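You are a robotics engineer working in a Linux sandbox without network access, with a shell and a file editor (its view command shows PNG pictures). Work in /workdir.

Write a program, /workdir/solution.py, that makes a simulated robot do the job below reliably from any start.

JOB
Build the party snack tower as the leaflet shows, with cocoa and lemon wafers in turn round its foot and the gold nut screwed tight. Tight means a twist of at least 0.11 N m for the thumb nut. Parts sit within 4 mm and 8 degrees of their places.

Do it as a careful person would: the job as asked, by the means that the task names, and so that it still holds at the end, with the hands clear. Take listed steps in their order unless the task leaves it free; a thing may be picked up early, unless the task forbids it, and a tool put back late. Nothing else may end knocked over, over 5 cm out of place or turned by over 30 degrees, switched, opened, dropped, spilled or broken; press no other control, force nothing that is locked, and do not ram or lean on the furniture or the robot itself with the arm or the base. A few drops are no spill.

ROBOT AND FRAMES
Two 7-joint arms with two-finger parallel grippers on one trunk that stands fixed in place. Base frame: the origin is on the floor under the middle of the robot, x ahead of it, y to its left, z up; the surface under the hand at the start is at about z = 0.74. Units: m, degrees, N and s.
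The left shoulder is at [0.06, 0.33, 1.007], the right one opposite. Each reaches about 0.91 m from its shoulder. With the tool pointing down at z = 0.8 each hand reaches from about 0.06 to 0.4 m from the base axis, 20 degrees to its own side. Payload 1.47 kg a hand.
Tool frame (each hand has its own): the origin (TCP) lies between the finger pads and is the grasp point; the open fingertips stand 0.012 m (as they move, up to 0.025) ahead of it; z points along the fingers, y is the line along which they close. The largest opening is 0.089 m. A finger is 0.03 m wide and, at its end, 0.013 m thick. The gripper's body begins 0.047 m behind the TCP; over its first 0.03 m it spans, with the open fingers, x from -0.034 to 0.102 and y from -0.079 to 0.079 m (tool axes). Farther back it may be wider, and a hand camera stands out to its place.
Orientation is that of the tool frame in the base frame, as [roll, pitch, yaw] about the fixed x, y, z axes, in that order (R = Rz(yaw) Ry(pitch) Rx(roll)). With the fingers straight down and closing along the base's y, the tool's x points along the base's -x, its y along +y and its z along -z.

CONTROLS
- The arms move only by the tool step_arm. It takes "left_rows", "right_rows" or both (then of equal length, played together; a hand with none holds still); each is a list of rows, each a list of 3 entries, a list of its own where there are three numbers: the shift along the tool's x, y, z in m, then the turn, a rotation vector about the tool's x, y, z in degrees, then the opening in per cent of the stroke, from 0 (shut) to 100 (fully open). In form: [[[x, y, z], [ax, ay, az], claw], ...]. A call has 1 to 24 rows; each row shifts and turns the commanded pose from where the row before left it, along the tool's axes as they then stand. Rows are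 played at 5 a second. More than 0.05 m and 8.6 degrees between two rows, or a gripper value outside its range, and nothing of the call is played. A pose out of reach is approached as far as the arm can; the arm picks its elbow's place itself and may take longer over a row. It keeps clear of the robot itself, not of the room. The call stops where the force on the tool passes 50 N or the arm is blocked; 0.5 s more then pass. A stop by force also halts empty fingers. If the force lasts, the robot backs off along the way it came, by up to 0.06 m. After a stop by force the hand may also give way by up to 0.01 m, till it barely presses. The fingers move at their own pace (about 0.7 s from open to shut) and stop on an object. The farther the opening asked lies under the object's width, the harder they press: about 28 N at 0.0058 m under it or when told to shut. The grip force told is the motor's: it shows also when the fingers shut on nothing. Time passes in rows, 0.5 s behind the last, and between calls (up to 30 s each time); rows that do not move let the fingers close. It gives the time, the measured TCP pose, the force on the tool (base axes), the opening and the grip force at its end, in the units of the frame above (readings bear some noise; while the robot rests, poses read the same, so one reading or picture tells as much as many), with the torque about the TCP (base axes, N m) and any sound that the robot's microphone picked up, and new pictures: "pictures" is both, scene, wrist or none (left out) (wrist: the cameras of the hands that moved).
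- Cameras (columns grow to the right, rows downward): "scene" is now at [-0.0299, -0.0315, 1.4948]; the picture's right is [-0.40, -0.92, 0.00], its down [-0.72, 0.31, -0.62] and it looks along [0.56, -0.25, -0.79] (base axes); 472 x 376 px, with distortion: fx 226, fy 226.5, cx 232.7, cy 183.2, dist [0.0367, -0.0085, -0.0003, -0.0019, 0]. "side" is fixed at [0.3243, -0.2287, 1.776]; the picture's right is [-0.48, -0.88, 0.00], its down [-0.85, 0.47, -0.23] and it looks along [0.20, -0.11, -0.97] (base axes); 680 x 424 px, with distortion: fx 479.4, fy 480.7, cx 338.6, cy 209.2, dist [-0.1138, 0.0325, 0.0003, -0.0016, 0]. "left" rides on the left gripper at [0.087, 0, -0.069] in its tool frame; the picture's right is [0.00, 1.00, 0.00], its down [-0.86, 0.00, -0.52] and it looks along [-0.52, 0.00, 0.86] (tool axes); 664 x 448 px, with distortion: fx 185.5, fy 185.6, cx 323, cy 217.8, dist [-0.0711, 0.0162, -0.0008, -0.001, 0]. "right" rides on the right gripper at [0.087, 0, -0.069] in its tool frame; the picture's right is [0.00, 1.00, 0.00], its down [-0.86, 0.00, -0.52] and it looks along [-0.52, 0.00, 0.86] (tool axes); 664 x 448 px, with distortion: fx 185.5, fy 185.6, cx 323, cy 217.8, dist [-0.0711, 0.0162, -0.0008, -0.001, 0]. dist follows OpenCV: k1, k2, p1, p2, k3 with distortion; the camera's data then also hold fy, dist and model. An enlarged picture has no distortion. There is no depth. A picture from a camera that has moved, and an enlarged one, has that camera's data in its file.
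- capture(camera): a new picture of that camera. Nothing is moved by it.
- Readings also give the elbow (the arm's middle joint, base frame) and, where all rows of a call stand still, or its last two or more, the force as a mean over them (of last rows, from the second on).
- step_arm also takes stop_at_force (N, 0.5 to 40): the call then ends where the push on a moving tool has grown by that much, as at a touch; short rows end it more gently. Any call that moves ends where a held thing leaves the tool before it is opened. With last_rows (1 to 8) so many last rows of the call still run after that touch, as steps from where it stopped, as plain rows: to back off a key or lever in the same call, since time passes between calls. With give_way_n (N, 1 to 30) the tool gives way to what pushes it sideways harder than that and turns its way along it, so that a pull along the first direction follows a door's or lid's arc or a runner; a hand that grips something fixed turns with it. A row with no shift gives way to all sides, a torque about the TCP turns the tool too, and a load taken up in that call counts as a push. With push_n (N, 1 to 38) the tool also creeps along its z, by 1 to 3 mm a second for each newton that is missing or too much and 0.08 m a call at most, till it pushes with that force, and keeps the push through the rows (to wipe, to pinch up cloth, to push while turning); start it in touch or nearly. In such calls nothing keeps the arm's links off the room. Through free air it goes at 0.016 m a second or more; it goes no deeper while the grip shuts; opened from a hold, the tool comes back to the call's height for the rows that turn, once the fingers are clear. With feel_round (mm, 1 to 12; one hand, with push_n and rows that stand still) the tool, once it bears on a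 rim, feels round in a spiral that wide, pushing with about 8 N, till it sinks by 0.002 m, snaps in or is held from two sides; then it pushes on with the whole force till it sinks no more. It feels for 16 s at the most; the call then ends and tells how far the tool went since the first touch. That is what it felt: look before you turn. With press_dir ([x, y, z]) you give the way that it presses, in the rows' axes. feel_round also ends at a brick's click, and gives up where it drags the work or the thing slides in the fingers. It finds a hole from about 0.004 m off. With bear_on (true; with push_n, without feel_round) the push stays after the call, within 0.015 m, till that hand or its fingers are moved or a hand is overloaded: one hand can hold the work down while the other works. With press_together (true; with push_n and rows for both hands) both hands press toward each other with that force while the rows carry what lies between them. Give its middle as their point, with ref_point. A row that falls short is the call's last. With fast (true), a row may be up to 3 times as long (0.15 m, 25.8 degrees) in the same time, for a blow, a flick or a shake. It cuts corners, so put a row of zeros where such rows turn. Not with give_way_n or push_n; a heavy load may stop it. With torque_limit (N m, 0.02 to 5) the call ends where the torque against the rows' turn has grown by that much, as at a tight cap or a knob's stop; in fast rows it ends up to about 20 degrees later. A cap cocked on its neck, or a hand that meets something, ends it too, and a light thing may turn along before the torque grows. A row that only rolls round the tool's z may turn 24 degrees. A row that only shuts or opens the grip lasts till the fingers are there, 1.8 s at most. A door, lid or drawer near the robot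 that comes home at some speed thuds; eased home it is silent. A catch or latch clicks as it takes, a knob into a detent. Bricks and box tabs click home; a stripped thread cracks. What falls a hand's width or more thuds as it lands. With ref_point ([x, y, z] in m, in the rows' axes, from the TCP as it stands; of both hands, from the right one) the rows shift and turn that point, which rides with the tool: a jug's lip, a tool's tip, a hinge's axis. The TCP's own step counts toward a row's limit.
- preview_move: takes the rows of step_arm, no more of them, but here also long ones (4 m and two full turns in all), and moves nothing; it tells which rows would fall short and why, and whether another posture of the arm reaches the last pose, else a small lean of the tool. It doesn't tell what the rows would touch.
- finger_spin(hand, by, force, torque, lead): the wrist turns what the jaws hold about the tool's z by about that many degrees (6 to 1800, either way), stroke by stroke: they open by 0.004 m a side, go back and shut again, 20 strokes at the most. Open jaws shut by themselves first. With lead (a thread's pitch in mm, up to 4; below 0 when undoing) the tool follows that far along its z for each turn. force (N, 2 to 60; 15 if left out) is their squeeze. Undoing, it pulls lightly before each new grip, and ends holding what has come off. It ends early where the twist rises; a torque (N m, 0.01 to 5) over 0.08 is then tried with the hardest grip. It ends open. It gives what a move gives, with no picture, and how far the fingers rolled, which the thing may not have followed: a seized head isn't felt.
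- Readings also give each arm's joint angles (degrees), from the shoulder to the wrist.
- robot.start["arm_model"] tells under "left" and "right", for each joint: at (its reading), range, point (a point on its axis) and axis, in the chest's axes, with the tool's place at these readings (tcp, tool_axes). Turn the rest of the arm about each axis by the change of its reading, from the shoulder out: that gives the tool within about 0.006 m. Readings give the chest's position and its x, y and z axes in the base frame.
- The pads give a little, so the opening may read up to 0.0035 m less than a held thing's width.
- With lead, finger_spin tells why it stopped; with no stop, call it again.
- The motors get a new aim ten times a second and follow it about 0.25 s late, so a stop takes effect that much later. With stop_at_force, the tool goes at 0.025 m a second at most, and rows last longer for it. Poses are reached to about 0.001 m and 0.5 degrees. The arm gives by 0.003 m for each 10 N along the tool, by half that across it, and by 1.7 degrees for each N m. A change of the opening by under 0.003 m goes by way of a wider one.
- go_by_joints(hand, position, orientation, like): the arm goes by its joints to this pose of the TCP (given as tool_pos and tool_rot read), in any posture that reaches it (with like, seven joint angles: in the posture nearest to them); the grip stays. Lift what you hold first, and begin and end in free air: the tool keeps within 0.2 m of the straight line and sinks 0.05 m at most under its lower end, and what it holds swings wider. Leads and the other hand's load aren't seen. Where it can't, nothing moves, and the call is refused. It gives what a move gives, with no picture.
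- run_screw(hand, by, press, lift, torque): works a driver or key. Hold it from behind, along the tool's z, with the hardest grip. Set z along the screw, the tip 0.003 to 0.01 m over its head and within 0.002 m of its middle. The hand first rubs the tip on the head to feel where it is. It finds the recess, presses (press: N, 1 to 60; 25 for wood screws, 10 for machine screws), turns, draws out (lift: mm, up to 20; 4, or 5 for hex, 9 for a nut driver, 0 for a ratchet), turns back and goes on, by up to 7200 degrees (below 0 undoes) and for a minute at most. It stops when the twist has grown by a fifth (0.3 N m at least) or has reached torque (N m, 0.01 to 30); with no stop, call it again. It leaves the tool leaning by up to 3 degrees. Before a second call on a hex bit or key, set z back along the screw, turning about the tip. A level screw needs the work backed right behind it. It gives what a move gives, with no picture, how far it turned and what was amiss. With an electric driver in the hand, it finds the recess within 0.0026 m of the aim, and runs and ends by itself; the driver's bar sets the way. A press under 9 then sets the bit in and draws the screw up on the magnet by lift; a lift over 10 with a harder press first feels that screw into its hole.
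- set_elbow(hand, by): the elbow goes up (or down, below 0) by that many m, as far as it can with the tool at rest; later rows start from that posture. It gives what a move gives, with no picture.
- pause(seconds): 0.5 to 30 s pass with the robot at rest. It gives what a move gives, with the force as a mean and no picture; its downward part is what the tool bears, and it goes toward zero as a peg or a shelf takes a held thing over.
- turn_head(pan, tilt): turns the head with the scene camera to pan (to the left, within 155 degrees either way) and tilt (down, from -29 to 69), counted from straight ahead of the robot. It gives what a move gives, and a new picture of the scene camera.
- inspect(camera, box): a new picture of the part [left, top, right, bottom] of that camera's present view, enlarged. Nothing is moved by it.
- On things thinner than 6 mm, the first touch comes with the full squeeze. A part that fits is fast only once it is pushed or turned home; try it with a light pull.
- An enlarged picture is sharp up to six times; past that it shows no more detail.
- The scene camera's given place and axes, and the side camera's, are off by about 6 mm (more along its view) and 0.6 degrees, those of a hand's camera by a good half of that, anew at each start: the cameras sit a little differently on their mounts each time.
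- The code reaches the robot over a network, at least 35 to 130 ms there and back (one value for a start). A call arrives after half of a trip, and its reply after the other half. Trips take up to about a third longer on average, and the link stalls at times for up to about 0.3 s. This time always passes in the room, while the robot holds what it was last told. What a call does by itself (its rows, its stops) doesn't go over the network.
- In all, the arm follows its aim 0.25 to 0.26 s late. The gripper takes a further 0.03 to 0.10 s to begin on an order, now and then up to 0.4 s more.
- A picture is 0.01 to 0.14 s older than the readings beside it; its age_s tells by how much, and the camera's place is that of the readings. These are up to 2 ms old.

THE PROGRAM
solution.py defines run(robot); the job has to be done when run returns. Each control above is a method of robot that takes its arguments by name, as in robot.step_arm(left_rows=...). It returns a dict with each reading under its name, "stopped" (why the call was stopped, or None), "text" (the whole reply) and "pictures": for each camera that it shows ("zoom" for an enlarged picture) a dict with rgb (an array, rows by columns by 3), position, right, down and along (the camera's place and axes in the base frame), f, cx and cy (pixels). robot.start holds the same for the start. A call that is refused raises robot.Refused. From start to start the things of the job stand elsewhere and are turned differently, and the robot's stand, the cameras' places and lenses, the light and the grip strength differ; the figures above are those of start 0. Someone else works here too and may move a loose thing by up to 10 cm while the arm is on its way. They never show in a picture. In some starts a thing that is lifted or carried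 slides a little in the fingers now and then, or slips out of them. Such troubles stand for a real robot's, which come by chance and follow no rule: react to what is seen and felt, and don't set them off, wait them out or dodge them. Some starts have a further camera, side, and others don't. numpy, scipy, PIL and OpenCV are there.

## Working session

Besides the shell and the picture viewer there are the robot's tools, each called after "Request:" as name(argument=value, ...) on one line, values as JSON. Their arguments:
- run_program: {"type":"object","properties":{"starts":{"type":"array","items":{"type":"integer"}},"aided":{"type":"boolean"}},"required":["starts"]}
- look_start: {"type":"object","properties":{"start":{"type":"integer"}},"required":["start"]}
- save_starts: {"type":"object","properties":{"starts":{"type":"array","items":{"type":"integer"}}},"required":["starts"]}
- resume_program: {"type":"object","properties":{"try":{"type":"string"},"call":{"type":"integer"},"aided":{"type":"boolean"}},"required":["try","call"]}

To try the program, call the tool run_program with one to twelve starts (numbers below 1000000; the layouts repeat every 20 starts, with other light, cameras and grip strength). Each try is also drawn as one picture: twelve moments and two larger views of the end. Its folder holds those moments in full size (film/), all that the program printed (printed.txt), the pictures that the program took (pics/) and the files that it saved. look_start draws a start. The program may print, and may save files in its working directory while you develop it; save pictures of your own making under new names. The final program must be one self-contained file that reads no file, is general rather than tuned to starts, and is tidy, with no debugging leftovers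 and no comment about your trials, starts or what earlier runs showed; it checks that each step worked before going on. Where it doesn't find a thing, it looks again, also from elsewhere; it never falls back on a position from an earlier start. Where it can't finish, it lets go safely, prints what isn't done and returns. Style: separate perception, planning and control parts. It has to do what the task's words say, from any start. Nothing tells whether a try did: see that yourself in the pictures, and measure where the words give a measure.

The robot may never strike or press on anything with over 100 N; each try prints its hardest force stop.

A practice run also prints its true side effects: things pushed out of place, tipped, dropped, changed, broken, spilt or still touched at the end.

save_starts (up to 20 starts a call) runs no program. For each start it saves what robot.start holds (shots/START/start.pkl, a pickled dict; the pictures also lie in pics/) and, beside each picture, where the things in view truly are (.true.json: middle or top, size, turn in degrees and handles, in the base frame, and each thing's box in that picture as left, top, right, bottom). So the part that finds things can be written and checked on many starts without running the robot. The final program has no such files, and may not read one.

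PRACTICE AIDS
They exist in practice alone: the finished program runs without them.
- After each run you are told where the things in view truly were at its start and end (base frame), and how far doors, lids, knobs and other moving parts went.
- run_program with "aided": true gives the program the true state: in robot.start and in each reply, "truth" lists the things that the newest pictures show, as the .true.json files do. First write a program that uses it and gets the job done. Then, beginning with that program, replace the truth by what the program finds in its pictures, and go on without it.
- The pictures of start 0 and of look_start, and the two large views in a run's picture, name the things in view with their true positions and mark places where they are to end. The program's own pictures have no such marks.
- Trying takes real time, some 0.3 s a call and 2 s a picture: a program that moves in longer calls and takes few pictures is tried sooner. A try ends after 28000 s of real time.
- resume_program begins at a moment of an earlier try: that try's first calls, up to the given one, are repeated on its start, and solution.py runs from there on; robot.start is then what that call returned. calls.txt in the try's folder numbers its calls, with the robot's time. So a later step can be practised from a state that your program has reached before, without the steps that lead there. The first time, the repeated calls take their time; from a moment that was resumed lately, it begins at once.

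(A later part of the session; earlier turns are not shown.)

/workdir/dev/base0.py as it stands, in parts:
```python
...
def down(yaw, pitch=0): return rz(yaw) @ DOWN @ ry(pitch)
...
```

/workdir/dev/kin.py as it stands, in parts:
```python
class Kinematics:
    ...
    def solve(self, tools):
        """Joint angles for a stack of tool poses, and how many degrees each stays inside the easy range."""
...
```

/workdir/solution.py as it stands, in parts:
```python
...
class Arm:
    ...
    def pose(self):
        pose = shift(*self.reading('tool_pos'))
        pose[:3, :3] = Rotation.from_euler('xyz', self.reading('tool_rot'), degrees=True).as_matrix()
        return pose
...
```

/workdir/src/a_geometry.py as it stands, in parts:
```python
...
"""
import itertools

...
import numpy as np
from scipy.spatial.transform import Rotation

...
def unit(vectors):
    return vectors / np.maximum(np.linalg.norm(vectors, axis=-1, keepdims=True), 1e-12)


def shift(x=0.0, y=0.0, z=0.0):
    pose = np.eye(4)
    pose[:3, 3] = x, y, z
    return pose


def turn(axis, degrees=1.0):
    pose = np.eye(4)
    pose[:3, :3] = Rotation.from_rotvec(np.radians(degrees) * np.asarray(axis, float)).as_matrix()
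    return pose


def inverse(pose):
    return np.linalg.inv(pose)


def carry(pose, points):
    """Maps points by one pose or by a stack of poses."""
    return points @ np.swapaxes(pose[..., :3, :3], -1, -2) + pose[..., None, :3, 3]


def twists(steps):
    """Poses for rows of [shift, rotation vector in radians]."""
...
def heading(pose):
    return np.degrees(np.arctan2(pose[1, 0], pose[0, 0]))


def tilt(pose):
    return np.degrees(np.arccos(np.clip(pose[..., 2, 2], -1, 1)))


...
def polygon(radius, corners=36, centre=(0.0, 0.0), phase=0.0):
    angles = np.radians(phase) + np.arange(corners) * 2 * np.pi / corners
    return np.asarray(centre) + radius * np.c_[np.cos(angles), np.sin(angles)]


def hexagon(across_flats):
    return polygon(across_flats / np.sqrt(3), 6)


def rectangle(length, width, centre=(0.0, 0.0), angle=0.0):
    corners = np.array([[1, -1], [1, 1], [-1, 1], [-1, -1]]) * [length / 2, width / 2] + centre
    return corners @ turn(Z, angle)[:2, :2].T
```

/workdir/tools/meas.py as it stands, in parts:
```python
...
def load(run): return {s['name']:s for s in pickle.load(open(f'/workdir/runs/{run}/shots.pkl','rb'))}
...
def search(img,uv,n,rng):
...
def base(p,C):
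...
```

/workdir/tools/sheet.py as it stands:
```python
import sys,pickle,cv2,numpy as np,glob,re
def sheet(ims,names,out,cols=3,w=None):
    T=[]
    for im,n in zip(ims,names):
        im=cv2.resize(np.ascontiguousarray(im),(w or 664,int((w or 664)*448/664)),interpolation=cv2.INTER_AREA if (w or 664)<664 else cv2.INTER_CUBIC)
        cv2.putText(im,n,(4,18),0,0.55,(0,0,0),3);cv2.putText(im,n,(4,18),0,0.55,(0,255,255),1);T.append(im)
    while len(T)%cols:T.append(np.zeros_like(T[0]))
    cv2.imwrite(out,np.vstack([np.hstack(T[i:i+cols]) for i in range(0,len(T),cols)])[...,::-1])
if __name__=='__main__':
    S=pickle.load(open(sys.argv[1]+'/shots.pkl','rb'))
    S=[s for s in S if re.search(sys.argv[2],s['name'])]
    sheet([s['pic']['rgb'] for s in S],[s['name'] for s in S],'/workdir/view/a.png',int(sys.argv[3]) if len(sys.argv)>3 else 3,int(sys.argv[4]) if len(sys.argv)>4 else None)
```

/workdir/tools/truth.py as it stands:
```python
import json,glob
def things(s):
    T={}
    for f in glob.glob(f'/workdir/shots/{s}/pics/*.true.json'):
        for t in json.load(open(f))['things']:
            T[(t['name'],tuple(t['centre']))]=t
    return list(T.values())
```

View /workdir/view/a.png

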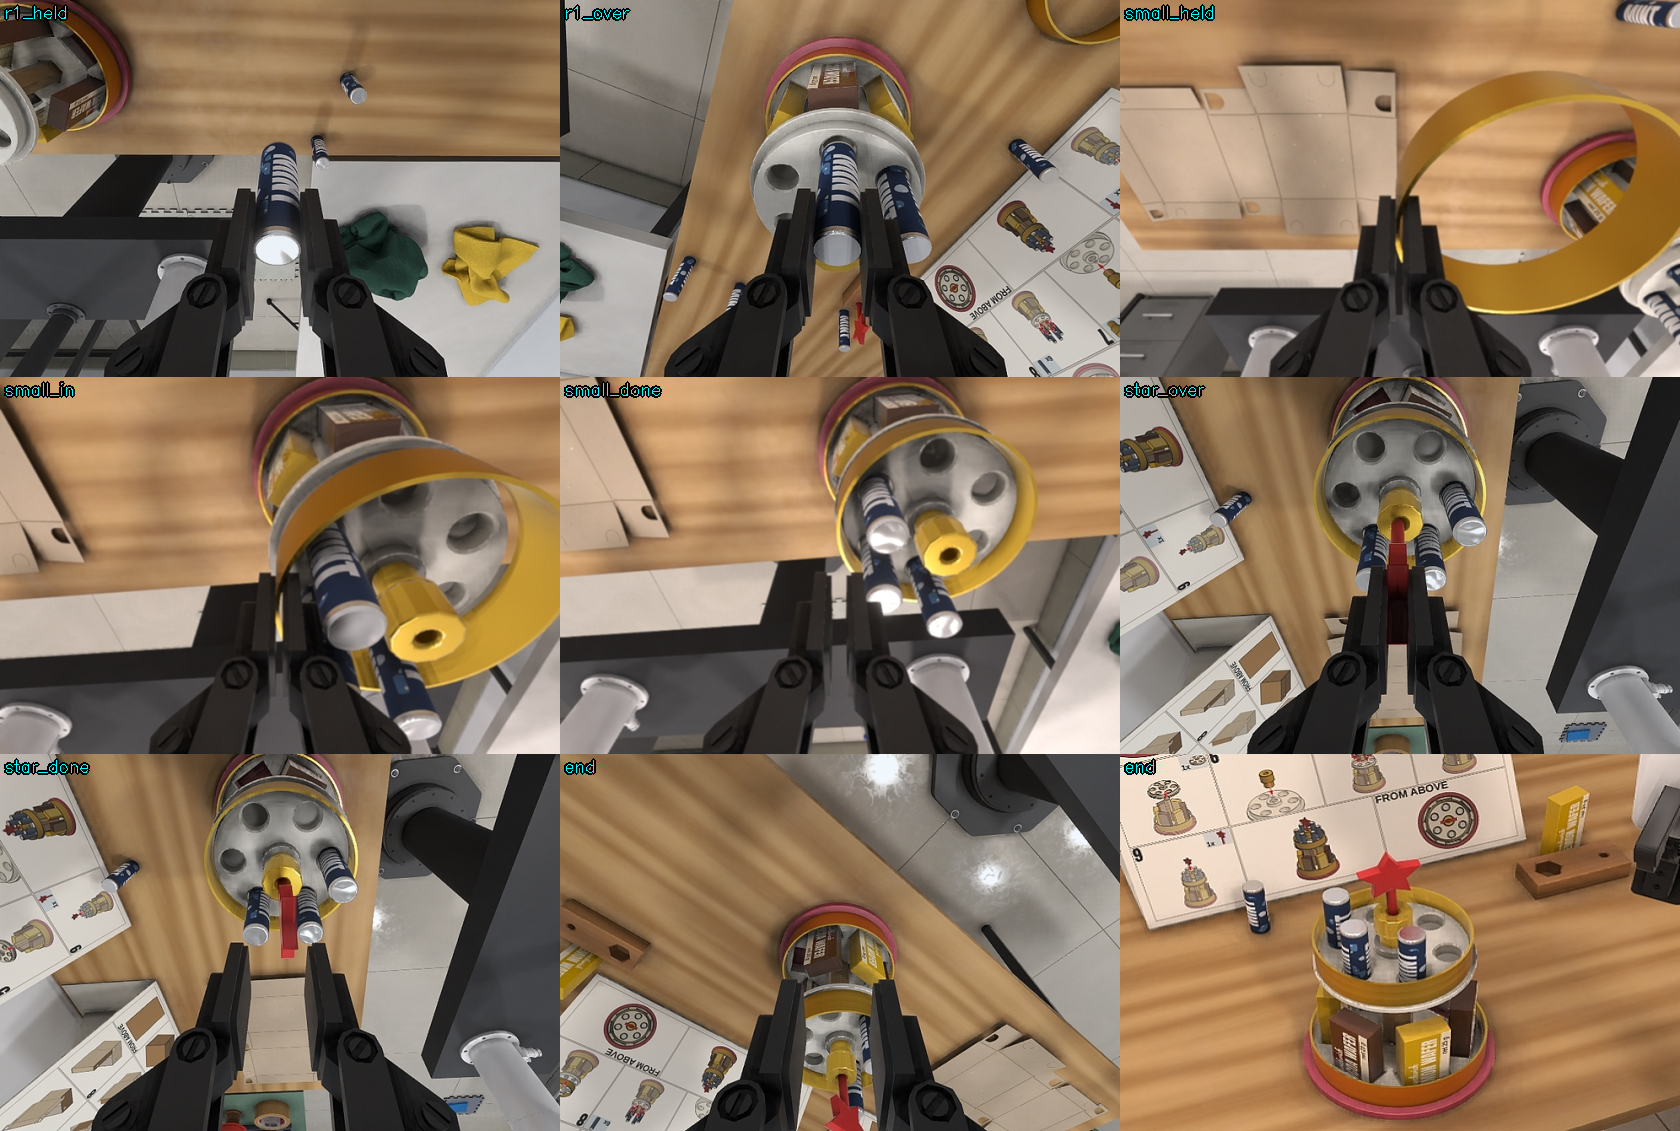

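```bash
cd /workdir
cat > src/b_shapes.py <<'EOF'


# ======================================================================================================
# Models of the parts and of the hand
# ======================================================================================================

def along_loop(corners, spacing):
    """Evenly spread points on a closed outline, and the outline's direction at each."""
    sides = np.roll(corners, -1, 0) - corners
    counts = np.maximum(1, np.round(np.linalg.norm(sides, axis=1) / spacing)).astype(int)
    index = np.repeat(np.arange(len(corners)), counts)
    share = np.concatenate([(np.arange(count) + 0.5) / count for count in counts])
    return corners[index] + share[:, None] * sides[index], unit(sides)[index]


class Solid:
    """A convex block between a lower and an upper outline. A hollow one is cut out of the others."""

    def __init__(self, outline, bottom, top, upper=None, hollow=False, pose=np.eye(4), drawn=True):
        upper = outline if upper is None else upper
        self.lower = carry(pose, np.c_[outline, np.full(len(outline), bottom)])
        self.upper = carry(pose, np.c_[upper, np.full(len(outline), top)])
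        self.corners = np.r_[self.lower, self.upper]
        self.sign, self.drawn = -1 if hollow else 1, drawn
        self.walls = unit(np.cross(np.roll(self.lower, -1, 0) - self.lower, self.upper - self.lower))
        self.normals = np.r_[self.walls, [-pose[:3, 2], pose[:3, 2]]]
        self.offsets = (self.normals * np.r_[self.lower, self.lower[:1], self.upper[:1]]).sum(1)

    def edges(self, spacing=0.004):
        """Rows of point, direction and two wall normals; an edge with normals shows only as an outline."""
        rows = []
        for loop in (self.lower, self.upper):
            if len(loop) > 12:
                points, directions = loop, unit(np.roll(loop, -1, 0) - np.roll(loop, 1, 0))
            else:
                points, directions = along_loop(loop, spacing)
            rows.append(np.c_[points, directions, np.zeros((len(points), 6))])
        rise = self.upper - self.lower
        count = int(np.linalg.norm(rise[0]) / (1.25 * spacing))
        smooth = np.c_[self.walls, np.roll(self.walls, 1, 0)] * (len(rise) > 6)
        rows += [np.c_[self.lower + (k + 0.5) / count * rise, unit(rise), smooth] for k in range(count)]
        return np.vstack(rows)

    def skin(self, spacing):
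        """Points that cover the surface."""
        def shares(first, second):
            return np.linspace(0, 1, 2 + int(np.linalg.norm(second - first, axis=-1).max() / spacing))
        loops = [self.lower + share * (self.upper - self.lower) for share in shares(self.lower, self.upper)]
        for cap in (self.lower, self.upper):
            loops += [cap + share * (cap.mean(0) - cap) for share in shares(cap, cap.mean(0))[1:-1]]
        return np.vstack([np.r_[loop, along_loop(loop, spacing)[0]] for loop in loops])


class Shape:
    """What a kind of thing looks like, how it can lie on the table and under which turns it stays the same."""

    def __init__(self, name, solids, colours=(), symmetry=1, rests=(), outline=None):
        self.name, self.solids, self.colours, self.symmetry = name, solids, colours, symmetry
        self.normals = np.vstack([solid.normals for solid in solids]).astype(np.float32)
        self.offsets = np.concatenate([solid.offsets for solid in solids]).astype(np.float32)
        self.firsts = np.cumsum([0] + [len(solid.offsets) for solid in solids[:-1]])
        self.signs = np.array([solid.sign for solid in solids])
        self.corners = np.vstack([solid.corners for solid in solids])
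        self.middle = (self.corners.min(0) + self.corners.max(0)) / 2
        self.radius = np.linalg.norm(self.corners - self.middle, axis=1).max()
        self.height = self.corners[:, 2].max()
        edges = np.vstack([solid.edges() for solid in solids if solid.drawn] + ([] if outline is None else [outline]))
        self.edges = edges[np.unique(edges[:, :3].round(5), axis=0, return_index=True)[1]]
        self.rests = [np.eye(4)] + [self.laid_down(turn(axis, angle)) for axis, angle in rests]

    def laid_down(self, rotation):
        middle = carry(rotation, self.middle[None])[0]
        return shift(-middle[0], -middle[1], -carry(rotation, self.corners)[:, 2].min()) @ rotation

    def contains(self, points, slack=0.0):
        outside = np.maximum.reduceat(points.astype(np.float32) @ self.normals.T - self.offsets, self.firsts, 1)
        return (outside < slack * self.signs) @ self.signs > 0

    def thickness(self, eye, points):
        """How much of the shape lies between the eye and each of the points."""
        rays = (points - eye).astype(np.float32)
        slopes = rays @ self.normals.T
        crossings = (self.offsets - self.normals @ eye.astype(np.float32)) / np.where(slopes == 0, 1e-12, slopes)
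        enter = np.maximum.reduceat(np.where(slopes < 0, crossings, 0), self.firsts, 1).clip(0, 1)
        leave = np.minimum.reduceat(np.where(slopes >= 0, crossings, 1), self.firsts, 1).clip(0, 1)
        return np.maximum(leave - enter, 0) @ self.signs * np.linalg.norm(rays, axis=1)

    @functools.cached_property
    def core(self):
        """Points spread through the inside."""
        points = np.random.default_rng(0).uniform(self.corners.min(0), self.corners.max(0), (4000, 3))
        return points[self.contains(points)][:120]

    def spins(self, most=24):
        count = min(self.symmetry, most)
        return np.array([turn(Z, 360 * k / count) for k in range(count)])


def recess(outline, mouth, floor, top, chamfer):
    return [Solid(outline, floor, top - chamfer, hollow=True), Solid(outline, top - chamfer, top, mouth, hollow=True)]


def ring_of_six(radius, height):
    return [turn(Z, 90 + 60 * k) @ shift(radius, 0, height) for k in range(6)]


POCKETS = [pocket @ turn(Z, 90) for pocket in ring_of_six(0.0537, 0.012)]
HOLES = ring_of_six(0.0418, 0.005)
ROUND = 360


def base_shape():
    solids = [Solid(polygon(0.085, 48), 0, 0.012), Solid(polygon(0.0725, 48), 0.012, 0.034)]
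    solids += recess(hexagon(0.0246), hexagon(0.0286), 0.012, 0.034, 0.002)
    for angle in range(90, 450, 60):
        pocket, mouth = (rectangle(0.0215 + extra, 0.0414 + extra, (0.0537, 0), angle) for extra in (0, 0.004))
        solids += recess(pocket, mouth, 0.012, 0.034, 0.002)
    return Shape("base", solids, ("white", "pink"), 6)


def tier_shape():
    solids = [Solid(polygon(0.0636, 48), 0, 0.005), Solid(polygon(0.0577, 48), 0.005, 0.0175),
              Solid(polygon(0.016, 24), 0.0175, 0.0255), Solid(hexagon(0.0168), 0, 0.0255, hollow=True)]
    for hole in HOLES:
        solids += recess(polygon(0.0105, 16, hole[:2, 3]), polygon(0.0123, 16, hole[:2, 3]), 0.005, 0.0175, 0.0018)
    return Shape("upper tier", solids, ("white",), 6)


def star_shape():
    points = polygon(0.0238, 5, (0, 0.062), 90)
    notches = polygon(0.0119, 5, (0, 0.062), 126)
    standing = turn(X, 90)
    solids = [Solid(np.array([(0, 0.062), notches[k - 1], points[k], notches[k]]), -0.004, 0.004, pose=standing,
                    drawn=False) for k in range(5)]
    outline = Solid(np.stack([points, notches], 1).reshape(-1, 2), -0.004, 0.004, pose=standing).edges(0.003)
    return Shape("star", solids + [Solid(polygon(0.004, 16), 0, 0.05)], ("red",), 2, [(X, 90)], outline)


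def collar_shape(name, inner, height):
    solids = [Solid(polygon(inner + 0.002, 72), 0, height), Solid(polygon(inner, 72), 0, height, hollow=True)]
    return Shape(name, solids, ("yellow", "gold"), ROUND)


def wafer_shape(name, colours):
    return Shape(name, [Solid(rectangle(0.04, 0.02), 0, 0.092)], colours, 2, [(X, 90), (Y, 90)])


BASE, TIER, STAR = base_shape(), tier_shape(), star_shape()
POST = Shape("post", [Solid(hexagon(0.024), 0, 0.1355), Solid(hexagon(0.0159), 0.1355, 0.1585),
                      Solid(polygon(0.0039, 16), 0.1585, 0.173)], ("wood", "holder", "white"), 6, [(X, 90)])
COCOA, LEMON = wafer_shape("cocoa wafer", ("cocoa",)), wafer_shape("lemon wafer", ("yellow",))
LARGE_COLLAR, SMALL_COLLAR = collar_shape("large collar", 0.0741, 0.034), collar_shape("small collar", 0.0591, 0.03)
ROLL = Shape("mint roll", [Solid(polygon(0.01, 24), 0, 0.07)], ("blue",), ROUND, [(X, 90)])
NUT = Shape("nut", [Solid(polygon(0.011, 24), 0, 0.015), Solid(polygon(0.0149, 24), 0.015, 0.035),
                    *recess(polygon(0.0043, 16), polygon(0.0055, 16), 0, 0.035, 0.0012)],
            ("yellow", "gold"), ROUND, [(X, 90), (X, 180)])
HOLDER = Shape("holder", [Solid(rectangle(0.11, 0.048), 0, 0.024)], ("holder", "cocoa"))
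POST_IN_HOLDER, STAR_IN_HOLDER = shift(-0.03, 0, 0.0045), shift(0.035, 0, 0.0045)


def fingertip(opening):
    """How far the fingertips stand ahead of the tool's origin."""
    return np.sqrt(0.055 ** 2 - (opening / 2 - 0.009) ** 2) - 0.0299


def block(x, y, z, upper_y=None):
    """A box given by its spans; its span in y may be another at the upper end."""
    def outline(span):
        return rectangle(x[1] - x[0], abs(span[1] - span[0]), (np.mean(x), np.mean(span)))
    return Solid(outline(y), *z, outline(upper_y or y))


@functools.lru_cache(None)
def hand_model(millimetres):
    """For an opening: the shape that hides things from the hand camera, and points that cover the whole hand."""
    half, tip = millimetres / 2000, fingertip(millimetres / 1000)
    fingers, limbs = [], []
    for side in (1, -1):
        def span(inner, outer):
            return side * (half + inner), side * (half + outer)
        fingers += [block((-0.015, 0.015), span(0, 0.007), (tip - 0.04, tip)),
                    block((-0.009, 0.009), span(0.007, 0.013), (tip - 0.04, tip - 0.007)),
                    block((-0.009, 0.009), span(0, 0.031), (tip - 0.06, tip - 0.04), span(0, 0.014))]
        limbs += [block((-0.013, 0.013), (side * 0.008, side * 0.03), (-0.066, tip - 0.042), span(0, 0.016)),
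                  block((-0.009, 0.009), span(0, 0.031), (tip - 0.068, tip - 0.06)),
                  block((-0.007, 0.007), (side * 0.05, side * 0.087), (-0.09, -0.045), (side * 0.061, side * 0.075))]
    palm = Solid(rectangle(0.068, 0.1), -0.08, -0.045, rectangle(0.042, 0.092))
    fittings = [block((-0.056, -0.033), (-0.016, 0.016), (-0.126, -0.08)),
                block((0.075, 0.111), (-0.015, 0.015), (-0.104, -0.063)),
                block((0.037, 0.085), (-0.005, 0.005), (-0.135, -0.095)),
                block((-0.0375, 0.0375), (-0.05, 0.05), (-0.15, -0.08))]
    wrist = Solid(polygon(0.058, 12), -0.3, -0.15)
    skin = [solid.skin(0.006) for solid in fingers] + [solid.skin(0.012) for solid in limbs + [palm] + fittings]
    return Shape("hand", fingers + limbs + [palm]), np.vstack(skin + [wrist.skin(0.03)]).astype(np.float32)


class Part:
    """One thing on the table, in the hand or on the tower."""

    def __init__(self, shape, pose):
        self.shape, self.pose = shape, pose

    @property
    def middle(self):
        return carry(self.pose, self.shape.middle[None])[0]

    def thickness(self, eye, points):
        back = inverse(self.pose)
        return self.shape.thickness(carry(back, eye[None])[0], carry(back, points))
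EOF
sed -i 's/^import itertools/import functools\nimport itertools/' src/a_geometry.py
cat > tools/build.py <<'EOF'
import sys,glob,os
os.chdir('/workdir')
def source(debug=False,upto='z'):
    return ''.join(open(f).read() for f in sorted(glob.glob('src/*.py')) if (debug or not f.endswith('z_debug.py')) and os.path.basename(f)[0]<=upto)
if __name__=='__main__':
    open('solution.py','w').write(source('debug' in sys.argv))
    print(len(open('solution.py').readlines()),'lines')
EOF
cat > tools/colstat.py <<'EOF'
import sys,pickle,time;sys.path.insert(0,'/workdir/tools')
from build import source
from truth import things
t=time.time();exec(source(upto='b'));print(time.time()-t,[(s.name,len(s.edges),len(s.offsets)) for s in(BASE,TIER,STAR,POST,COCOA,ROLL,NUT,LARGE_COLLAR)],len(hand_model(40)[1]))
def feat(rgb):
    l=np.log(rgb.astype(np.float32)+8);return np.stack([l[...,0]-l[...,1],l[...,2]-l[...,1],l[...,1]],-1)
D={}
for n in (0,1,2,3,4,5,6,7,8,9,10,13):
    S=pickle.load(open(f'runs/006_start{n}/shots.pkl','rb'));T=things(n)
    W=[]
    for s in S:
        f=feat(cv2.GaussianBlur(s['pic']['rgb'],(0,0),.8));w=f[(f[...,1]<-.3)&(f[...,1]>-.8)];W.append(np.median(w,0))
    w=np.median(W[:6],0);print(n,w.round(2),np.std(W,0).round(3))
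    for s in S:
        p=s['pic'];f=feat(cv2.GaussianBlur(p['rgb'],(0,0),.8))-w;R=np.array([p['right'],p['down'],p['along']])
        def add(k,P):
            c=(np.array(P)-p['position'])@R.T;u=(p['f']*c[:,:2]/c[:,2:]+[p['cx'],p['cy']]).astype(int);ok=(u[:,0]>0)&(u[:,0]<663)&(u[:,1]>0)&(u[:,1]<380)
            D.setdefault(k,[]).append(f[u[ok,1],u[ok,0]])
        rng=np.random.default_rng(0);j=rng.uniform(-1,1,(30,3))
        for t in T:
            c=np.array(t['centre']);nm=t['name']
            if 'wafer' in nm: add(nm+' top',c+[0,0,.044]+j*[.004,.004,0]);add(nm+' side',c+j*[.005,.005,.025])
            if 'roll' in nm: add('roll top',c+[0,0,.034]+j*[.003,.003,0]);add('roll side',c+j*[.004,.004,.02])
            if 'post' in nm: add('post',c+j*[.005,.005,.03]);add('holder',[c[0],c[1]-.034,.762]+j*[.018,.008,0]);add('star',[c[0],c[1]-.065,.806]+j*[.001,.005,.005])
            if 'tier' in nm: add('tier',c+j*[.035,.035,0])
            a=j[:,0]*3.14
            if 'collar' in nm: add('collar',c+np.c_[.075*np.cos(a),.075*np.sin(a),j[:,1]*.008]);add('inwood',c+j*[.04,.04,0]-[0,0,.017])
            if 'base' in nm: add('base',c+np.c_[.078*np.cos(a),.078*np.sin(a),j[:,1]*0-.008])
for k,v in D.items():
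    v=np.vstack(v).astype(np.float32);_,l,c=cv2.kmeans(v*np.float32([3,1.5,.7]),4,None,(3,30,.01),2,cv2.KMEANS_PP_CENTERS)
    print(k,*['| %d%% %s ±%s'%(100*(l==i).mean(),v[l[:,0]==i].mean(0).astype(float).round(2).tolist(),v[l[:,0]==i].std(0)[:2].astype(float).round(2).tolist()) for i in np.argsort(-np.bincount(l[:,0]))[:3]])
EOF
export OMP_NUM_THREADS=1; python3 tools/colstat.py; python3 - <<'EOF'
import sys,numpy as np;sys.path.insert(0,'/workdir/tools')
from truth import things
R=[]
for n in range(20):
    T=things(n);b=[t for t in T if 'base' in t['name']][0]['centre'];p=[t for t in T if 'post' in t['name']][0]['centre']
    P=np.array([t['centre'] for t in T if 'roll' in t['name'] or 'wafer' in t['name']])
    R.append([*(P-b)[:,:2].min(0),*(P-b)[:,:2].max(0),(P-p)[:,0].max(),p[0]-b[0],p[1]-b[1]])
print(np.min(R,0).round(2),np.max(R,0).round(2))
EOF
```

```text
1.2613046169281006 [('base', 1236, 188), ('upper tier', 942, 350), ('star', 312, 48), ('post', 310, 34), ('cocoa wafer', 132, 6), ('mint roll', 384, 26), ('nut', 408, 88), ('large collar', 1152, 148)] 2400
0 [ 0.24 -0.35  4.77] [0.003 0.003 0.042]
1 [ 0.42 -0.43  4.77] [0.003 0.005 0.038]
2 [ 0.24 -0.34  4.85] [0.002 0.003 0.039]
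3 [ 0.27 -0.37  4.74] [0.003 0.004 0.044]
4 [ 0.24 -0.32  4.91] [0.001 0.003 0.04 ]
5 [ 0.25 -0.32  4.78] [0.002 0.003 0.039]
6 [ 0.23 -0.33  4.78] [0.004 0.003 0.058]
7 [ 0.25 -0.38  4.85] [0.003 0.005 0.054]
8 [ 0.28 -0.38  4.75] [0.003 0.005 0.032]
9 [ 0.22 -0.33  4.83] [0.002 0.004 0.051]
10 [ 0.22 -0.34  4.84] [0.003 0.003 0.047]
13 [ 0.2  -0.34  4.78] [0.002 0.005 0.048]
base | 33% [0.42, 0.49, -0.48] ±[0.05, 0.03] | 28% [-0.21, 0.33, 0.58] ±[0.03, 0.01] | 21% [0.22, 0.42, -0.26] ±[0.07, 0.05]
post | 30% [-0.01, 0.01, -0.03] ±[0.01, 0.02] | 30% [0.01, 0.01, -0.2] ±[0.01, 0.03] | 22% [0.04, -0.03, -0.37] ±[0.02, 0.03]
holder | 66% [0.06, 0.07, -0.43] ±[0.02, 0.05] | 29% [-0.0, 0.07, -0.12] ±[0.02, 0.08] | 2% [0.32, 0.23, -0.43] ±[0.08, 0.09]
star | 46% [1.02, 0.24, -1.08] ±[0.05, 0.07] | 31% [0.85, 0.21, -0.93] ±[0.06, 0.1] | 15% [0.62, 0.1, -0.66] ±[0.09, 0.07]
cocoa wafer top | 39% [0.04, 0.24, -0.46] ±[0.01, 0.02] | 23% [0.07, 0.21, -0.52] ±[0.02, 0.03] | 21% [0.0, 0.26, -0.35] ±[0.01, 0.03]
cocoa wafer side | 26% [-0.12, 0.24, 0.15] ±[0.03, 0.04] | 26% [0.04, 0.2, -0.46] ±[0.03, 0.07] | 23% [0.16, 0.0, -0.85] ±[0.04, 0.08]
lemon wafer top | 46% [-0.05, -0.58, 0.26] ±[0.01, 0.03] | 30% [-0.04, -0.67, 0.3] ±[0.01, 0.03] | 12% [-0.07, -0.2, 0.38] ±[0.02, 0.07]
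lemon wafer side | 33% [-0.11, 0.07, 0.17] ±[0.04, 0.07] | 29% [-0.03, -0.61, 0.16] ±[0.03, 0.11] | 19% [-0.05, -0.24, 0.15] ±[0.03, 0.1]
tier | 67% [-0.23, 0.32, 0.56] ±[0.01, 0.01] | 18% [-0.22, 0.31, 0.21] ±[0.01, 0.01] | 13% [-0.21, 0.3, -0.24] ±[0.02, 0.02]
roll top | 76% [-0.25, 0.38, 0.37] ±[0.01, 0.02] | 20% [-0.25, 0.35, 0.65] ±[0.03, 0.02] | 2% [-0.12, 0.2, 0.15] ±[0.05, 0.1]
roll side | 45% [-0.23, 0.36, 0.29] ±[0.03, 0.03] | 27% [-0.38, 0.64, -0.82] ±[0.06, 0.06] | 25% [-0.23, 0.43, -0.42] ±[0.05, 0.07]
collar | 28% [0.14, -0.63, -0.43] ±[0.05, 0.12] | 27% [0.2, -1.04, -0.45] ±[0.02, 0.12] | 25% [-0.06, -0.21, 0.11] ±[0.05, 0.14]
inwood | 52% [-0.05, 0.05, 0.19] ±[0.01, 0.03] | 29% [-0.0, 0.01, 0.04] ±[0.02, 0.03] | 16% [-0.01, 0.04, -0.11] ±[0.02, 0.03]
[-0.13 -0.46  0.16 -0.15 -0.02  0.18 -0.25] [-0.05 -0.35  0.35  0.16  0.13  0.23 -0.18]
```

```bash
cd /workdir && python3 - <<'EOF'
s=open('src/b_shapes.py').read()
s=s.replace('def __init__(self, name, solids, colours=(), symmetry=1','def __init__(self, name, solids, colours=None, symmetry=1')
s=s.replace('("white", "pink"), 6)','{"white": 0.7, "pink": 1}, 6)').replace('solids, ("white",), 6)','solids, {"white": 1}, 6)').replace('("red",), 2','{"red": 1}, 2')
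s=s.replace('Shape(name, solids, ("yellow", "gold"), ROUND)','Shape(name, solids, GOLD, ROUND)').replace('("yellow", "gold"), ROUND, [(X, 90), (X, 180)])','GOLD, ROUND, [(X, 90), (X, 180)])')
s=s.replace('ROUND = 360\n','ROUND = 360\nGOLD = {"yellow": 1, "gold": 1}\n')
s=s.replace('("wood", "holder", "white"), 6','{"wood": 1, "brown": 1, "white": 1}, 6')
s=s.replace('COCOA, LEMON = wafer_shape("cocoa wafer", ("cocoa",)), wafer_shape("lemon wafer", ("yellow",))','COCOA = wafer_shape("cocoa wafer", {"cocoa": 1, "brown": 0.5, "white": 0.4})\nLEMON = wafer_shape("lemon wafer", {"yellow": 1, "gold": 0.5, "white": 0.4})')
s=s.replace('("blue",), ROUND','{"blue": 1, "white": 0.7}, ROUND').replace('("holder", "cocoa"))','{"brown": 1, "cocoa": 0.7}, 2)')
open('src/b_shapes.py','w').write(s)
EOF
cat > src/c_perception.py <<'EOF'


# ======================================================================================================
# Perception
# ======================================================================================================

# Colours as log(red / green), log(blue / green) and log(green), each less that of the table's wood.
PALETTE = {
    "wood": [(-0.06, 0.06, 0.22), (0, 0, 0), (0.02, -0.02, -0.25), (0.04, -0.06, -0.5), (0.02, -0.15, -0.05)],
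    "white": [(-0.23, 0.32, 0.55), (-0.22, 0.31, 0.1), (-0.21, 0.3, -0.3), (-0.14, 0.22, 0.3)],
    "pink": [(0.42, 0.49, -0.48), (0.25, 0.42, -0.26), (0.42, 0.45, -1.2)],
    "red": [(1.0, 0.24, -1.05), (0.65, 0.15, -0.7), (0.9, 0.2, -1.6)],
    "brown": [(0.06, 0.08, -0.43), (0.12, 0, -0.7)],
    "cocoa": [(0.04, 0.23, -0.46), (0.18, 0.02, -0.95), (0.08, 0.2, -0.9), (0.2, 0.08, -1.3)],
    "yellow": [(-0.05, -0.6, 0.27), (-0.03, -0.55, -0.1), (-0.1, -0.35, 0.55), (-0.02, -1.0, 0.1)],
    "gold": [(0.14, -0.55, -0.4), (0.2, -1.04, -0.45), (0.2, -0.7, -0.9)],
    "blue": [(-0.38, 0.64, -0.82), (-0.28, 0.5, -0.45), (-0.38, 0.64, -1.4), (-0.5, 0.62, -0.2)],
    "black": [(-0.2, 0.3, -1.0), (-0.2, 0.3, -1.6)],
}
ON_TABLE = np.array([0.008, 0.008, 0, 0, 0, 0.2])
DRAWS = qmc.Sobol(6, seed=0).random(1024) * 2 - 1


class Camera:
    """How a hand camera really sits on its mount, and the colour in which it shows the table."""

    def __init__(self):
        self.correction, self.calibrated, self.wood = np.eye(4), False, None


class View:
    """One picture of a hand camera."""

    def __init__(self, picture, camera, hand):
        self.camera, self.hand = camera, hand
        self.mount = shift(*picture["position"])
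        self.mount[:3, :3] = Rotation.from_matrix(np.c_[picture["right"], picture["down"], picture["along"]]).as_matrix()
        self.focal, self.centre = picture["f"], np.array([picture["cx"], picture["cy"]]) - 0.5
        self.size = np.array(picture["rgb"].shape[1::-1])
        logs = np.log(cv2.GaussianBlur(picture["rgb"].astype(np.float32), (0, 0), 0.7) + 8)
        self.colours = cv2.transform(logs, np.array([[1, -1, 0], [0, -1, 1], [0, 1, 0]], np.float32))
        if camera.wood is None:
            sample = self.colours[::4, ::4].reshape(-1, 3)
            camera.wood = np.median(sample[np.abs(sample[:, 0] - sample[:, 1] - 0.7) < 0.3], 0)

    @property
    def pose(self):
        return self.mount @ self.camera.correction

    @functools.cached_property
    def labels(self):
        """For each pixel, the number of the nearest colour of the palette."""
        weights = np.array([3, 2, 0.7], np.float32)
        shades = np.vstack(list(PALETTE.values())).astype(np.float32) * weights
        numbers = np.repeat(np.arange(len(PALETTE)), [len(entry) for entry in PALETTE.values()]).astype(np.uint8)
        pixels = ((self.colours - self.camera.wood) * weights).reshape(-1, 3)
        return numbers[(2 * pixels @ shades.T - (shades ** 2).sum(1)).argmax(1)].reshape(self.colours.shape[:2])

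    def tint(self, colours):
        return np.array([colours.get(name, 0) for name in PALETTE], np.float32)[self.labels]

    def project(self, points):
        pose = self.pose
        local = (points - pose[:3, 3]) @ pose[:3, :3]
        return self.focal * local[:, :2] / np.maximum(local[:, 2:], 1e-3) + self.centre

    def shows(self, points, blockers):
        """Which of the points lie in the picture and behind neither the hand nor one of the blockers."""
        pixels, eye = self.project(points), self.pose[:3, 3]
        return unhidden(eye, points, [self.hand] + blockers, ((pixels > 4) & (pixels < self.size - 5)).all(1))

    def flatten(self, image, chart, height):
        """The image as it falls on a level plane over the chart."""
        lens = np.array([[self.focal, 0, self.centre[0]], [0, self.focal, self.centre[1]], [0, 0, 1]])
        plane = np.array([[0, chart.cell, chart.low[0]], [chart.cell, 0, chart.low[1]], [0, 0, height], [0, 0, 1]])
        return cv2.warpPerspective(image, lens @ inverse(self.pose)[:3] @ plane, chart.size[::-1],
                                   flags=cv2.INTER_LINEAR | cv2.WARP_INVERSE_MAP)


def unhidden(eye, points, blockers, wanted):
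    rays, wanted = unit(points - eye), wanted.copy()
    for part in blockers:
        towards = part.middle - eye
        near = np.flatnonzero(wanted & (towards @ towards - (rays @ towards) ** 2 < part.shape.radius ** 2))
        if len(near):
            wanted[near] = part.thickness(eye, points[near]) < 0.0004
    return wanted


def facing_edges(part, eye):
    """Points on the part's edges and outlines as seen from the eye, and their directions."""
    edges = part.shape.edges
    sight = carry(inverse(part.pose), eye[None]) - edges[:, :3]
    edges = edges[(sight * edges[:, 6:9]).sum(1) * (sight * edges[:, 9:]).sum(1) <= 0]
    return carry(part.pose, edges[:, :3]), edges[:, 3:6] @ part.pose[:3, :3].T


class Trace:
    """The edges that a view should show of a part, and the contrast that it does show across each."""
    STEP = 0.5

    def __init__(self, part, view, others):
        points, directions = facing_edges(part, view.pose[:3, 3])
        shown = view.shows(points, [part] + others)
        self.view, self.points = view, points[shown]
        self.pixels = view.project(self.points)
        self.along = unit(view.project(self.points + 1e-4 * directions[shown]) - self.pixels)
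        self.across = self.along[:, ::-1] * [1, -1]
        self.slopes = np.stack([((view.project(self.points + 1e-5 * axis) - self.pixels) * self.across).sum(1)
                                for axis in (X, Y, Z)], 1) / 1e-5

    def jacobian(self, frame):
        """Pixels by which each edge moves for a twist of the part in the given frame."""
        return np.c_[self.slopes @ frame[:3, :3], np.cross(self.points - frame[:3, 3], self.slopes) @ frame[:3, :3]]

    def ridges(self, reach):
        """Offsets across the edges, how clearly an edge shows at each, and the finer place of that edge."""
        offsets = np.arange(-reach - 1.5, reach + 1.6, self.STEP)
        spots = self.pixels[:, None] + offsets[:, None] * self.across[:, None]
        profile = sum(cv2.remap(self.view.colours, (spots + side * self.along[:, None]).astype(np.float32), None,
                                cv2.INTER_LINEAR, borderMode=cv2.BORDER_REPLICATE) for side in (-1.5, 0, 1.5)) / 3
        contrast = np.sqrt((profile[:, 4:] - profile[:, :-4]) ** 2 @ np.array([1, 1, 1], np.float32))
        before, here, after = contrast[:, :-2], contrast[:, 1:-1], contrast[:, 2:]
        clarity = ((here >= before) & (here > after)) * here ** 2 / (here ** 2 + 0.06 ** 2)
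        finer = 0.5 * self.STEP * (before - after) / np.minimum(before - 2 * here + after, -1e-6)
        return offsets[3:-3], clarity.astype(np.float32), finer

    def nearest(self, reach):
        """Offset and clarity of the best edge near each expected one."""
        offsets, clarity, finer = self.ridges(reach)
        rows, best = np.arange(len(clarity)), (clarity * np.exp(-(offsets / reach) ** 2)).argmax(1)
        return offsets[best] + finer[rows, best].clip(-0.5, 0.5), clarity[rows, best]


def traces(parts, views, others):
    found = [Trace(part, view, [other for other in parts + others if other is not part])
             for part in parts for view in views]
    return [trace for trace in found if len(trace.points) >= 4]


def best_draw(found, frame, spread):
    """Of many twists within the spread, the one that lays the most edges on edges of the pictures."""
    draws, total = np.r_[np.zeros((1, 6)), DRAWS] * spread, 0
    for trace in found:
        moves = (trace.jacobian(frame) @ draws.T).astype(np.float32)
        reach = int(np.clip(np.abs(moves).max(), 4, 45))
        offsets, clarity, _ = trace.ridges(reach)
        blur = max(0.7, moves.std() / 5) / Trace.STEP
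        sharp, wide = (cv2.GaussianBlur(clarity, (0, 1), scale * blur) * 2.5 * blur for scale in (1, 3))
        columns = ((moves + reach) / Trace.STEP + 0.5).clip(0, len(offsets) - 1).astype(np.int32)
        total = total + np.take_along_axis(np.minimum(sharp, 1) - np.minimum(wide, 1), columns, 1).sum(0)
    return draws[np.argmax(total)]


def best_step(found, frame, spread, moved, reach):
    """The twist that best closes the gaps to the nearest edges, with outliers weighed down."""
    slopes = np.vstack([trace.jacobian(frame) for trace in found]) * spread
    gaps, clarity = (np.concatenate(column) for column in zip(*[trace.nearest(reach) for trace in found]))
    step, prior = np.zeros(6), 6.0
    for _ in range(8):
        weights = clarity / (1 + ((slopes @ step - gaps) / (0.25 * reach)) ** 2)
        step = np.linalg.solve(slopes.T @ (slopes * weights[:, None]) + prior * np.eye(6),
                               slopes.T @ (weights * gaps) - prior * moved / np.maximum(spread, 1e-9))
    return step * spread


def align(parts, views, others, spread, frame=None):
    """Moves the parts as one, within the spread (m and radians in the frame), until their edges match the views."""
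    frame = shift(*parts[0].middle) if frame is None else frame
    moved = np.zeros(6)
    for share, reach in ((1, 0), (0.35, 0), (0, 3), (0, 2)):
        found = traces(parts, views, others)
        if not found:
            return
        step = best_step(found, frame, spread, moved, reach) if reach else best_draw(found, frame, share * spread)
        moved += step * (spread > 0)
        motion = frame @ twists(step)[0] @ inverse(frame)
        frame = motion @ frame
        for part in parts:
            part.pose = motion @ part.pose


def agreement(part, views, others):
    """How well the views show the part at its pose, from 0 to 1; None if they cannot tell."""
    others = [other for other in others if other is not part]
    found = traces([part], views, others)
    if sum(len(trace.points) for trace in found) < 25:
        return None
    gaps, clarity = (np.concatenate(column) for column in zip(*[trace.nearest(2) for trace in found]))
    core, tints = carry(part.pose, part.shape.core), [[0.5]]
    for trace in found:
        columns, rows = trace.view.project(core[trace.view.shows(core, others)]).round().astype(int).T
        tints.append(np.array([part.shape.colours.get(name, 0) for name in PALETTE])[trace.view.labels[rows, columns]])
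    return float(np.mean(clarity * np.exp(-gaps ** 2)) * min(1, np.concatenate(tints).mean() / 0.5))


def calibrate(camera, base, views, others):
    """Finds how the camera sits on its mount from views of the base, and the base's pose with it."""
    for spread in (np.array([0.012, 0.012, 0.006, 0, 0, 0.1]), np.array([0.002, 0.002, 0.002, 0.01, 0.01, 0.02])):
        matches = []
        for view in views:
            seen = Part(BASE, base.pose)
            align([seen], [view], others, spread)
            for trace in traces([seen], [view], others):
                gaps, clarity = trace.nearest(2)
                matches.append((view, carry(inverse(seen.pose), trace.points), trace.across, clarity,
                                trace.pixels + gaps[:, None] * trace.across))
        start = base.pose

        def misfit(values):
            camera.correction = twists(values[:6])[0]
            base.pose = shift(*values[6:9]) @ start @ turn(Z, np.degrees(values[9]))
            errors = [((view.project(carry(base.pose, points)) - pixels) * across).sum(1) * clarity
                      for view, points, across, clarity, pixels in matches]
            return np.concatenate(errors + [values[:6] / np.repeat([0.01, 0.02], 3)])
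        misfit(least_squares(misfit, np.zeros(10), loss="soft_l1", f_scale=0.3, x_scale=1e-3, max_nfev=30).x)
    camera.calibrated = True


class Chart:
    """A grid over a piece of the table; rows run along x and columns along y."""

    def __init__(self, low, high, cell):
        self.low, self.cell = np.array(low, float), cell
        self.size = tuple(int(count) for count in (np.array(high) - self.low) / cell)

    def index(self, points):
        cells = ((points[..., :2] - self.low.astype(points.dtype)) / self.cell + 0.5).astype(np.int32)
        return cells[..., 0].clip(0, self.size[0] - 1), cells[..., 1].clip(0, self.size[1] - 1)

    def place(self, row, column):
        return self.low + self.cell * np.array([row, column])


def votes(views, chart, colours, heights):
    """For each height, the share of the views that show the colours on the line through each cell."""
    sums = np.zeros((len(heights), *chart.size, 2), np.float32)
    for view in views:
        image = cv2.blur(np.dstack([view.tint(colours), 1 - view.tint({"black": 1})]), (2, 2))
        sums += [view.flatten(image, chart, height) for height in heights]
    return sums[..., 0] / (sums[..., 1] + 0.3)


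def candidates(shape, rest, views, chart, table, count):
    """Poses at which the views show the shape's colours within it, but neither beside nor above it."""
    top = carry(rest, shape.corners)[:, 2].max()
    levels = [0.3 * top, 0.6 * top, 0.92 * top]
    maps = votes(views, chart, shape.colours, table + np.array(levels + [top + 0.025]))
    half = int(shape.radius / chart.cell) + 4
    cells = np.stack(np.mgrid[-half:half + 1, -half:half + 1], -1).reshape(-1, 2) * chart.cell
    period = 360 / shape.symmetry if tilt(rest) % 180 < 1 else 360
    yaws, scores = np.arange(0, period, min(15, 0.6 / shape.radius)), []
    for yaw in yaws:
        score = 0
        for level, shares in zip(levels, maps):
            points = carry(inverse(turn(Z, yaw) @ rest), np.c_[cells, np.full(len(cells), level)])
            inside = shape.contains(points, chart.cell / 3).reshape(2 * half + 1, -1).astype(np.float32)
            around = cv2.dilate(inside, np.ones((7, 7))) - inside
            inside, around = inside / max(inside.sum(), 1), around / max(around.sum(), 1)
            score = score + cv2.filter2D(shares, -1, inside - 0.7 * around)
        scores.append(score - 0.5 * cv2.filter2D(maps[3], -1, inside))
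    best, which = np.max(scores, 0), np.argmax(scores, 0)
    rows, columns = np.nonzero((best == cv2.dilate(best, np.ones((9, 9)))) & (best > 0.25))
    order = np.argsort(-best[rows, columns])[:count]
    return [shift(*chart.place(row, column), table) @ turn(Z, yaws[which[row, column]]) @ rest
            for row, column in zip(rows[order], columns[order])]


def overlap(first, second):
    """Whether two parts would fill the same space."""
    return any(one.shape.contains(carry(inverse(one.pose) @ other.pose, other.shape.core)).mean() > 0.15
               for one, other in ((first, second), (second, first)))


def closest_views(views, point, count=4):
    """The views that have the point in the picture, the nearest first."""
    having = [view for view in views if view.shows(point[None], [])[0]]
    return sorted(having, key=lambda view: np.linalg.norm(view.pose[:3, 3] - point))[:count]


def fit_guesses(shape, poses, views, known, spread=ON_TABLE):
    """Fits the shape from each guessed pose; gives (agreement, part), the best first."""
    fits = []
    for pose in poses:
        part = Part(shape, pose)
        near = closest_views(views, part.middle)
        if not any(overlap(part, other) for other in known):
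            align([part], near, known, spread)
            fits.append((agreement(part, near, known) or 0, part))
    return sorted(fits, key=lambda fit: -fit[0])
EOF
sed -i 's/^from scipy.spatial.transform import Rotation/from scipy.optimize import least_squares\nfrom scipy.spatial.transform import Rotation\nfrom scipy.stats import qmc/' src/a_geometry.py
cat > tools/off.py <<'EOF'
import sys,pickle,time;sys.path.insert(0,'/workdir/tools')
from build import source
from truth import things
from sheet import sheet
exec(source(upto='c'))
def tool_of(s):
    h=s['hand'];p=shift(*s['last'][h+'_tool_pos']);p[:3,:3]=Rotation.from_euler('xyz',s['last'][h+'_tool_rot'],degrees=True).as_matrix();return p
def view_of(s,cam):
    v=View(s['pic'],cam,Part(hand_model(round(1000*s['last'][s['hand']+'_opening']))[0],tool_of(s)));v.rgb=s['pic']['rgb'];v.name=s['name'];return v
def load(run,cam,pat=''):
    import re
    return [view_of(s,cam) for s in pickle.load(open(f'/workdir/runs/{run}/shots.pkl','rb')) if re.search(pat,s['name']) and s['hand']!='scene']
def draw(v,parts,k=1.5):
    im=cv2.resize(v.rgb,None,fx=k,fy=k,interpolation=cv2.INTER_CUBIC)
    for t in traces(parts,[v],[]):
        for u in t.pixels:cv2.circle(im,(int((u[0]*k+(k-1)/2)*16),int((u[1]*k+(k-1)/2)*16)),14,(0,255,0),-1,cv2.LINE_AA,4)
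    return im
def pp(p):return '(%.1f %.1f %.1f y%.1f t%.1f)'%(*(1000*p[:3,3]),heading(p),tilt(p))
TRUE={'tower base':BASE,'six-sided post':POST,'cocoa wafer':COCOA,'lemon wafer':LEMON,'upper tier':TIER,'mint roll':ROLL,'large gold collar':LARGE_COLLAR}
EOF
cat > tools/t_det.py <<'EOF'
exec(open('/workdir/tools/off.py').read())
for n in map(int,sys.argv[1:]):
    cam=Camera();V=load(f'006_start{n}',cam);T=things(n);chart=Chart((0.15,-0.75),(0.95,0.3),0.003)
    t=time.time();f=fit_guesses(BASE,candidates(BASE,np.eye(4),V,chart,0.74,3),V,[],np.array([.01,.01,.006,0,0,.15]));base=f[0][1]
    print(n,'base',[round(a,2) for a,_ in f],'%.1fs'%(time.time()-t),end=' ');t=time.time()
    calibrate(cam,base,closest_views(V,base.middle,6),[]);tb=[x for x in T if 'base' in x['name']][0]
    print(pp(base.pose),tb['centre'],tb['yaw']%60,heading(base.pose)%60//.1/10,'%.1fs'%(time.time()-t),(1000*cam.correction[:3,3]).round(1))
    known=[base];table=base.pose[2,3]
    for sh,c in((TIER,1),(LARGE_COLLAR,1),(SMALL_COLLAR,1),(LEMON,3),(COCOA,3),(ROLL,6),(NUT,1),(HOLDER,1)):
        t=time.time();C=candidates(sh,np.eye(4),V,chart,table,c+3);t1=time.time()-t
        f=fit_guesses(sh,C,V,known);out=[]
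        for a,p in f:
            d=[np.hypot(*(p.middle-x['centre'])[:2])*1000 for x in T if TRUE.get(x['name']) is sh]
            ov=any(overlap(p,o) for o in known)
            out.append('%.2f%s'%(a,'o' if ov else '(%.1f)'%min(d) if d and min(d)<6 else '' if d else '[%.2f %.2f]'%tuple(p.middle[:2]) if not out else ''))
            if not ov and sum(k.shape is sh for k in known)<c:known.append(p)
        print('  %s %s %.1f+%.1fs'%(sh.name.split()[0],' '.join(out),t1,time.time()-t-t1),end=' |')
    print()
    pickle.dump((cam.correction,[(p.shape.name,p.pose) for p in known]),open(f'/workdir/view/det{n}.pkl','wb'))
sheet([draw(v,known) for v in V[4:6]],['',''],'/workdir/view/a.png',2,900)
EOF
export OMP_NUM_THREADS=1; python3 tools/t_det.py 0 1
```

```text
0 base [0.21, 0.2, 0.18] 2.9s (1107.7 -205.5 4616.1 y39.6 t0.0) [0.504, -0.238, 0.757] 33.0 39.5 1.6s [-3.2 11.6  0.2]
  upper 0.00 0.00 0.00 0.00 0.5+0.0s |  large  0.2+0.0s |  small  0.2+0.0s |  lemon  0.6+0.0s |  cocoa  0.6+0.0s |  mint 0.00 0.2+0.0s |  nut  0.1+0.0s |  holder 0.00[0.95 0.17] 0.8+0.0s |
1 base [0.56, 0.15, 0.15] 2.4s (371.6 -203.0 736.4 y31.0 t0.0) [0.374, -0.204, 0.757] 31.0 30.9 1.1s [-0.8 -0.2  1.4]
  upper 0.59(1.6) 0.15 0.14 0.5+0.4s |  large 0.66(2.5) 0.09 0.08 0.07 0.2+0.4s |  small 0.69[0.55 -0.01] 0.06 0.06 0.04 0.2+0.4s |  lemon 0.69(2.8) 0.67(2.1) 0.63(1.9) 0.18 0.10 0.09 0.6+0.3s |  cocoa 0.68(2.5) 0.67(2.7) 0.65(2.2) 0.28 0.27 0.8+0.2s |  mint 0.70(2.9) 0.68(2.0) 0.66(2.0) 0.62(2.7) 0.62(2.3) 0.58(2.5) 0.26 0.15 0.14 0.2+0.4s |  nut 0.65[0.54 -0.13] 0.24 0.23 0.18 0.2+0.3s |  holder 0.58[0.59 -0.46] 0.07 1.0+0.2s |
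```

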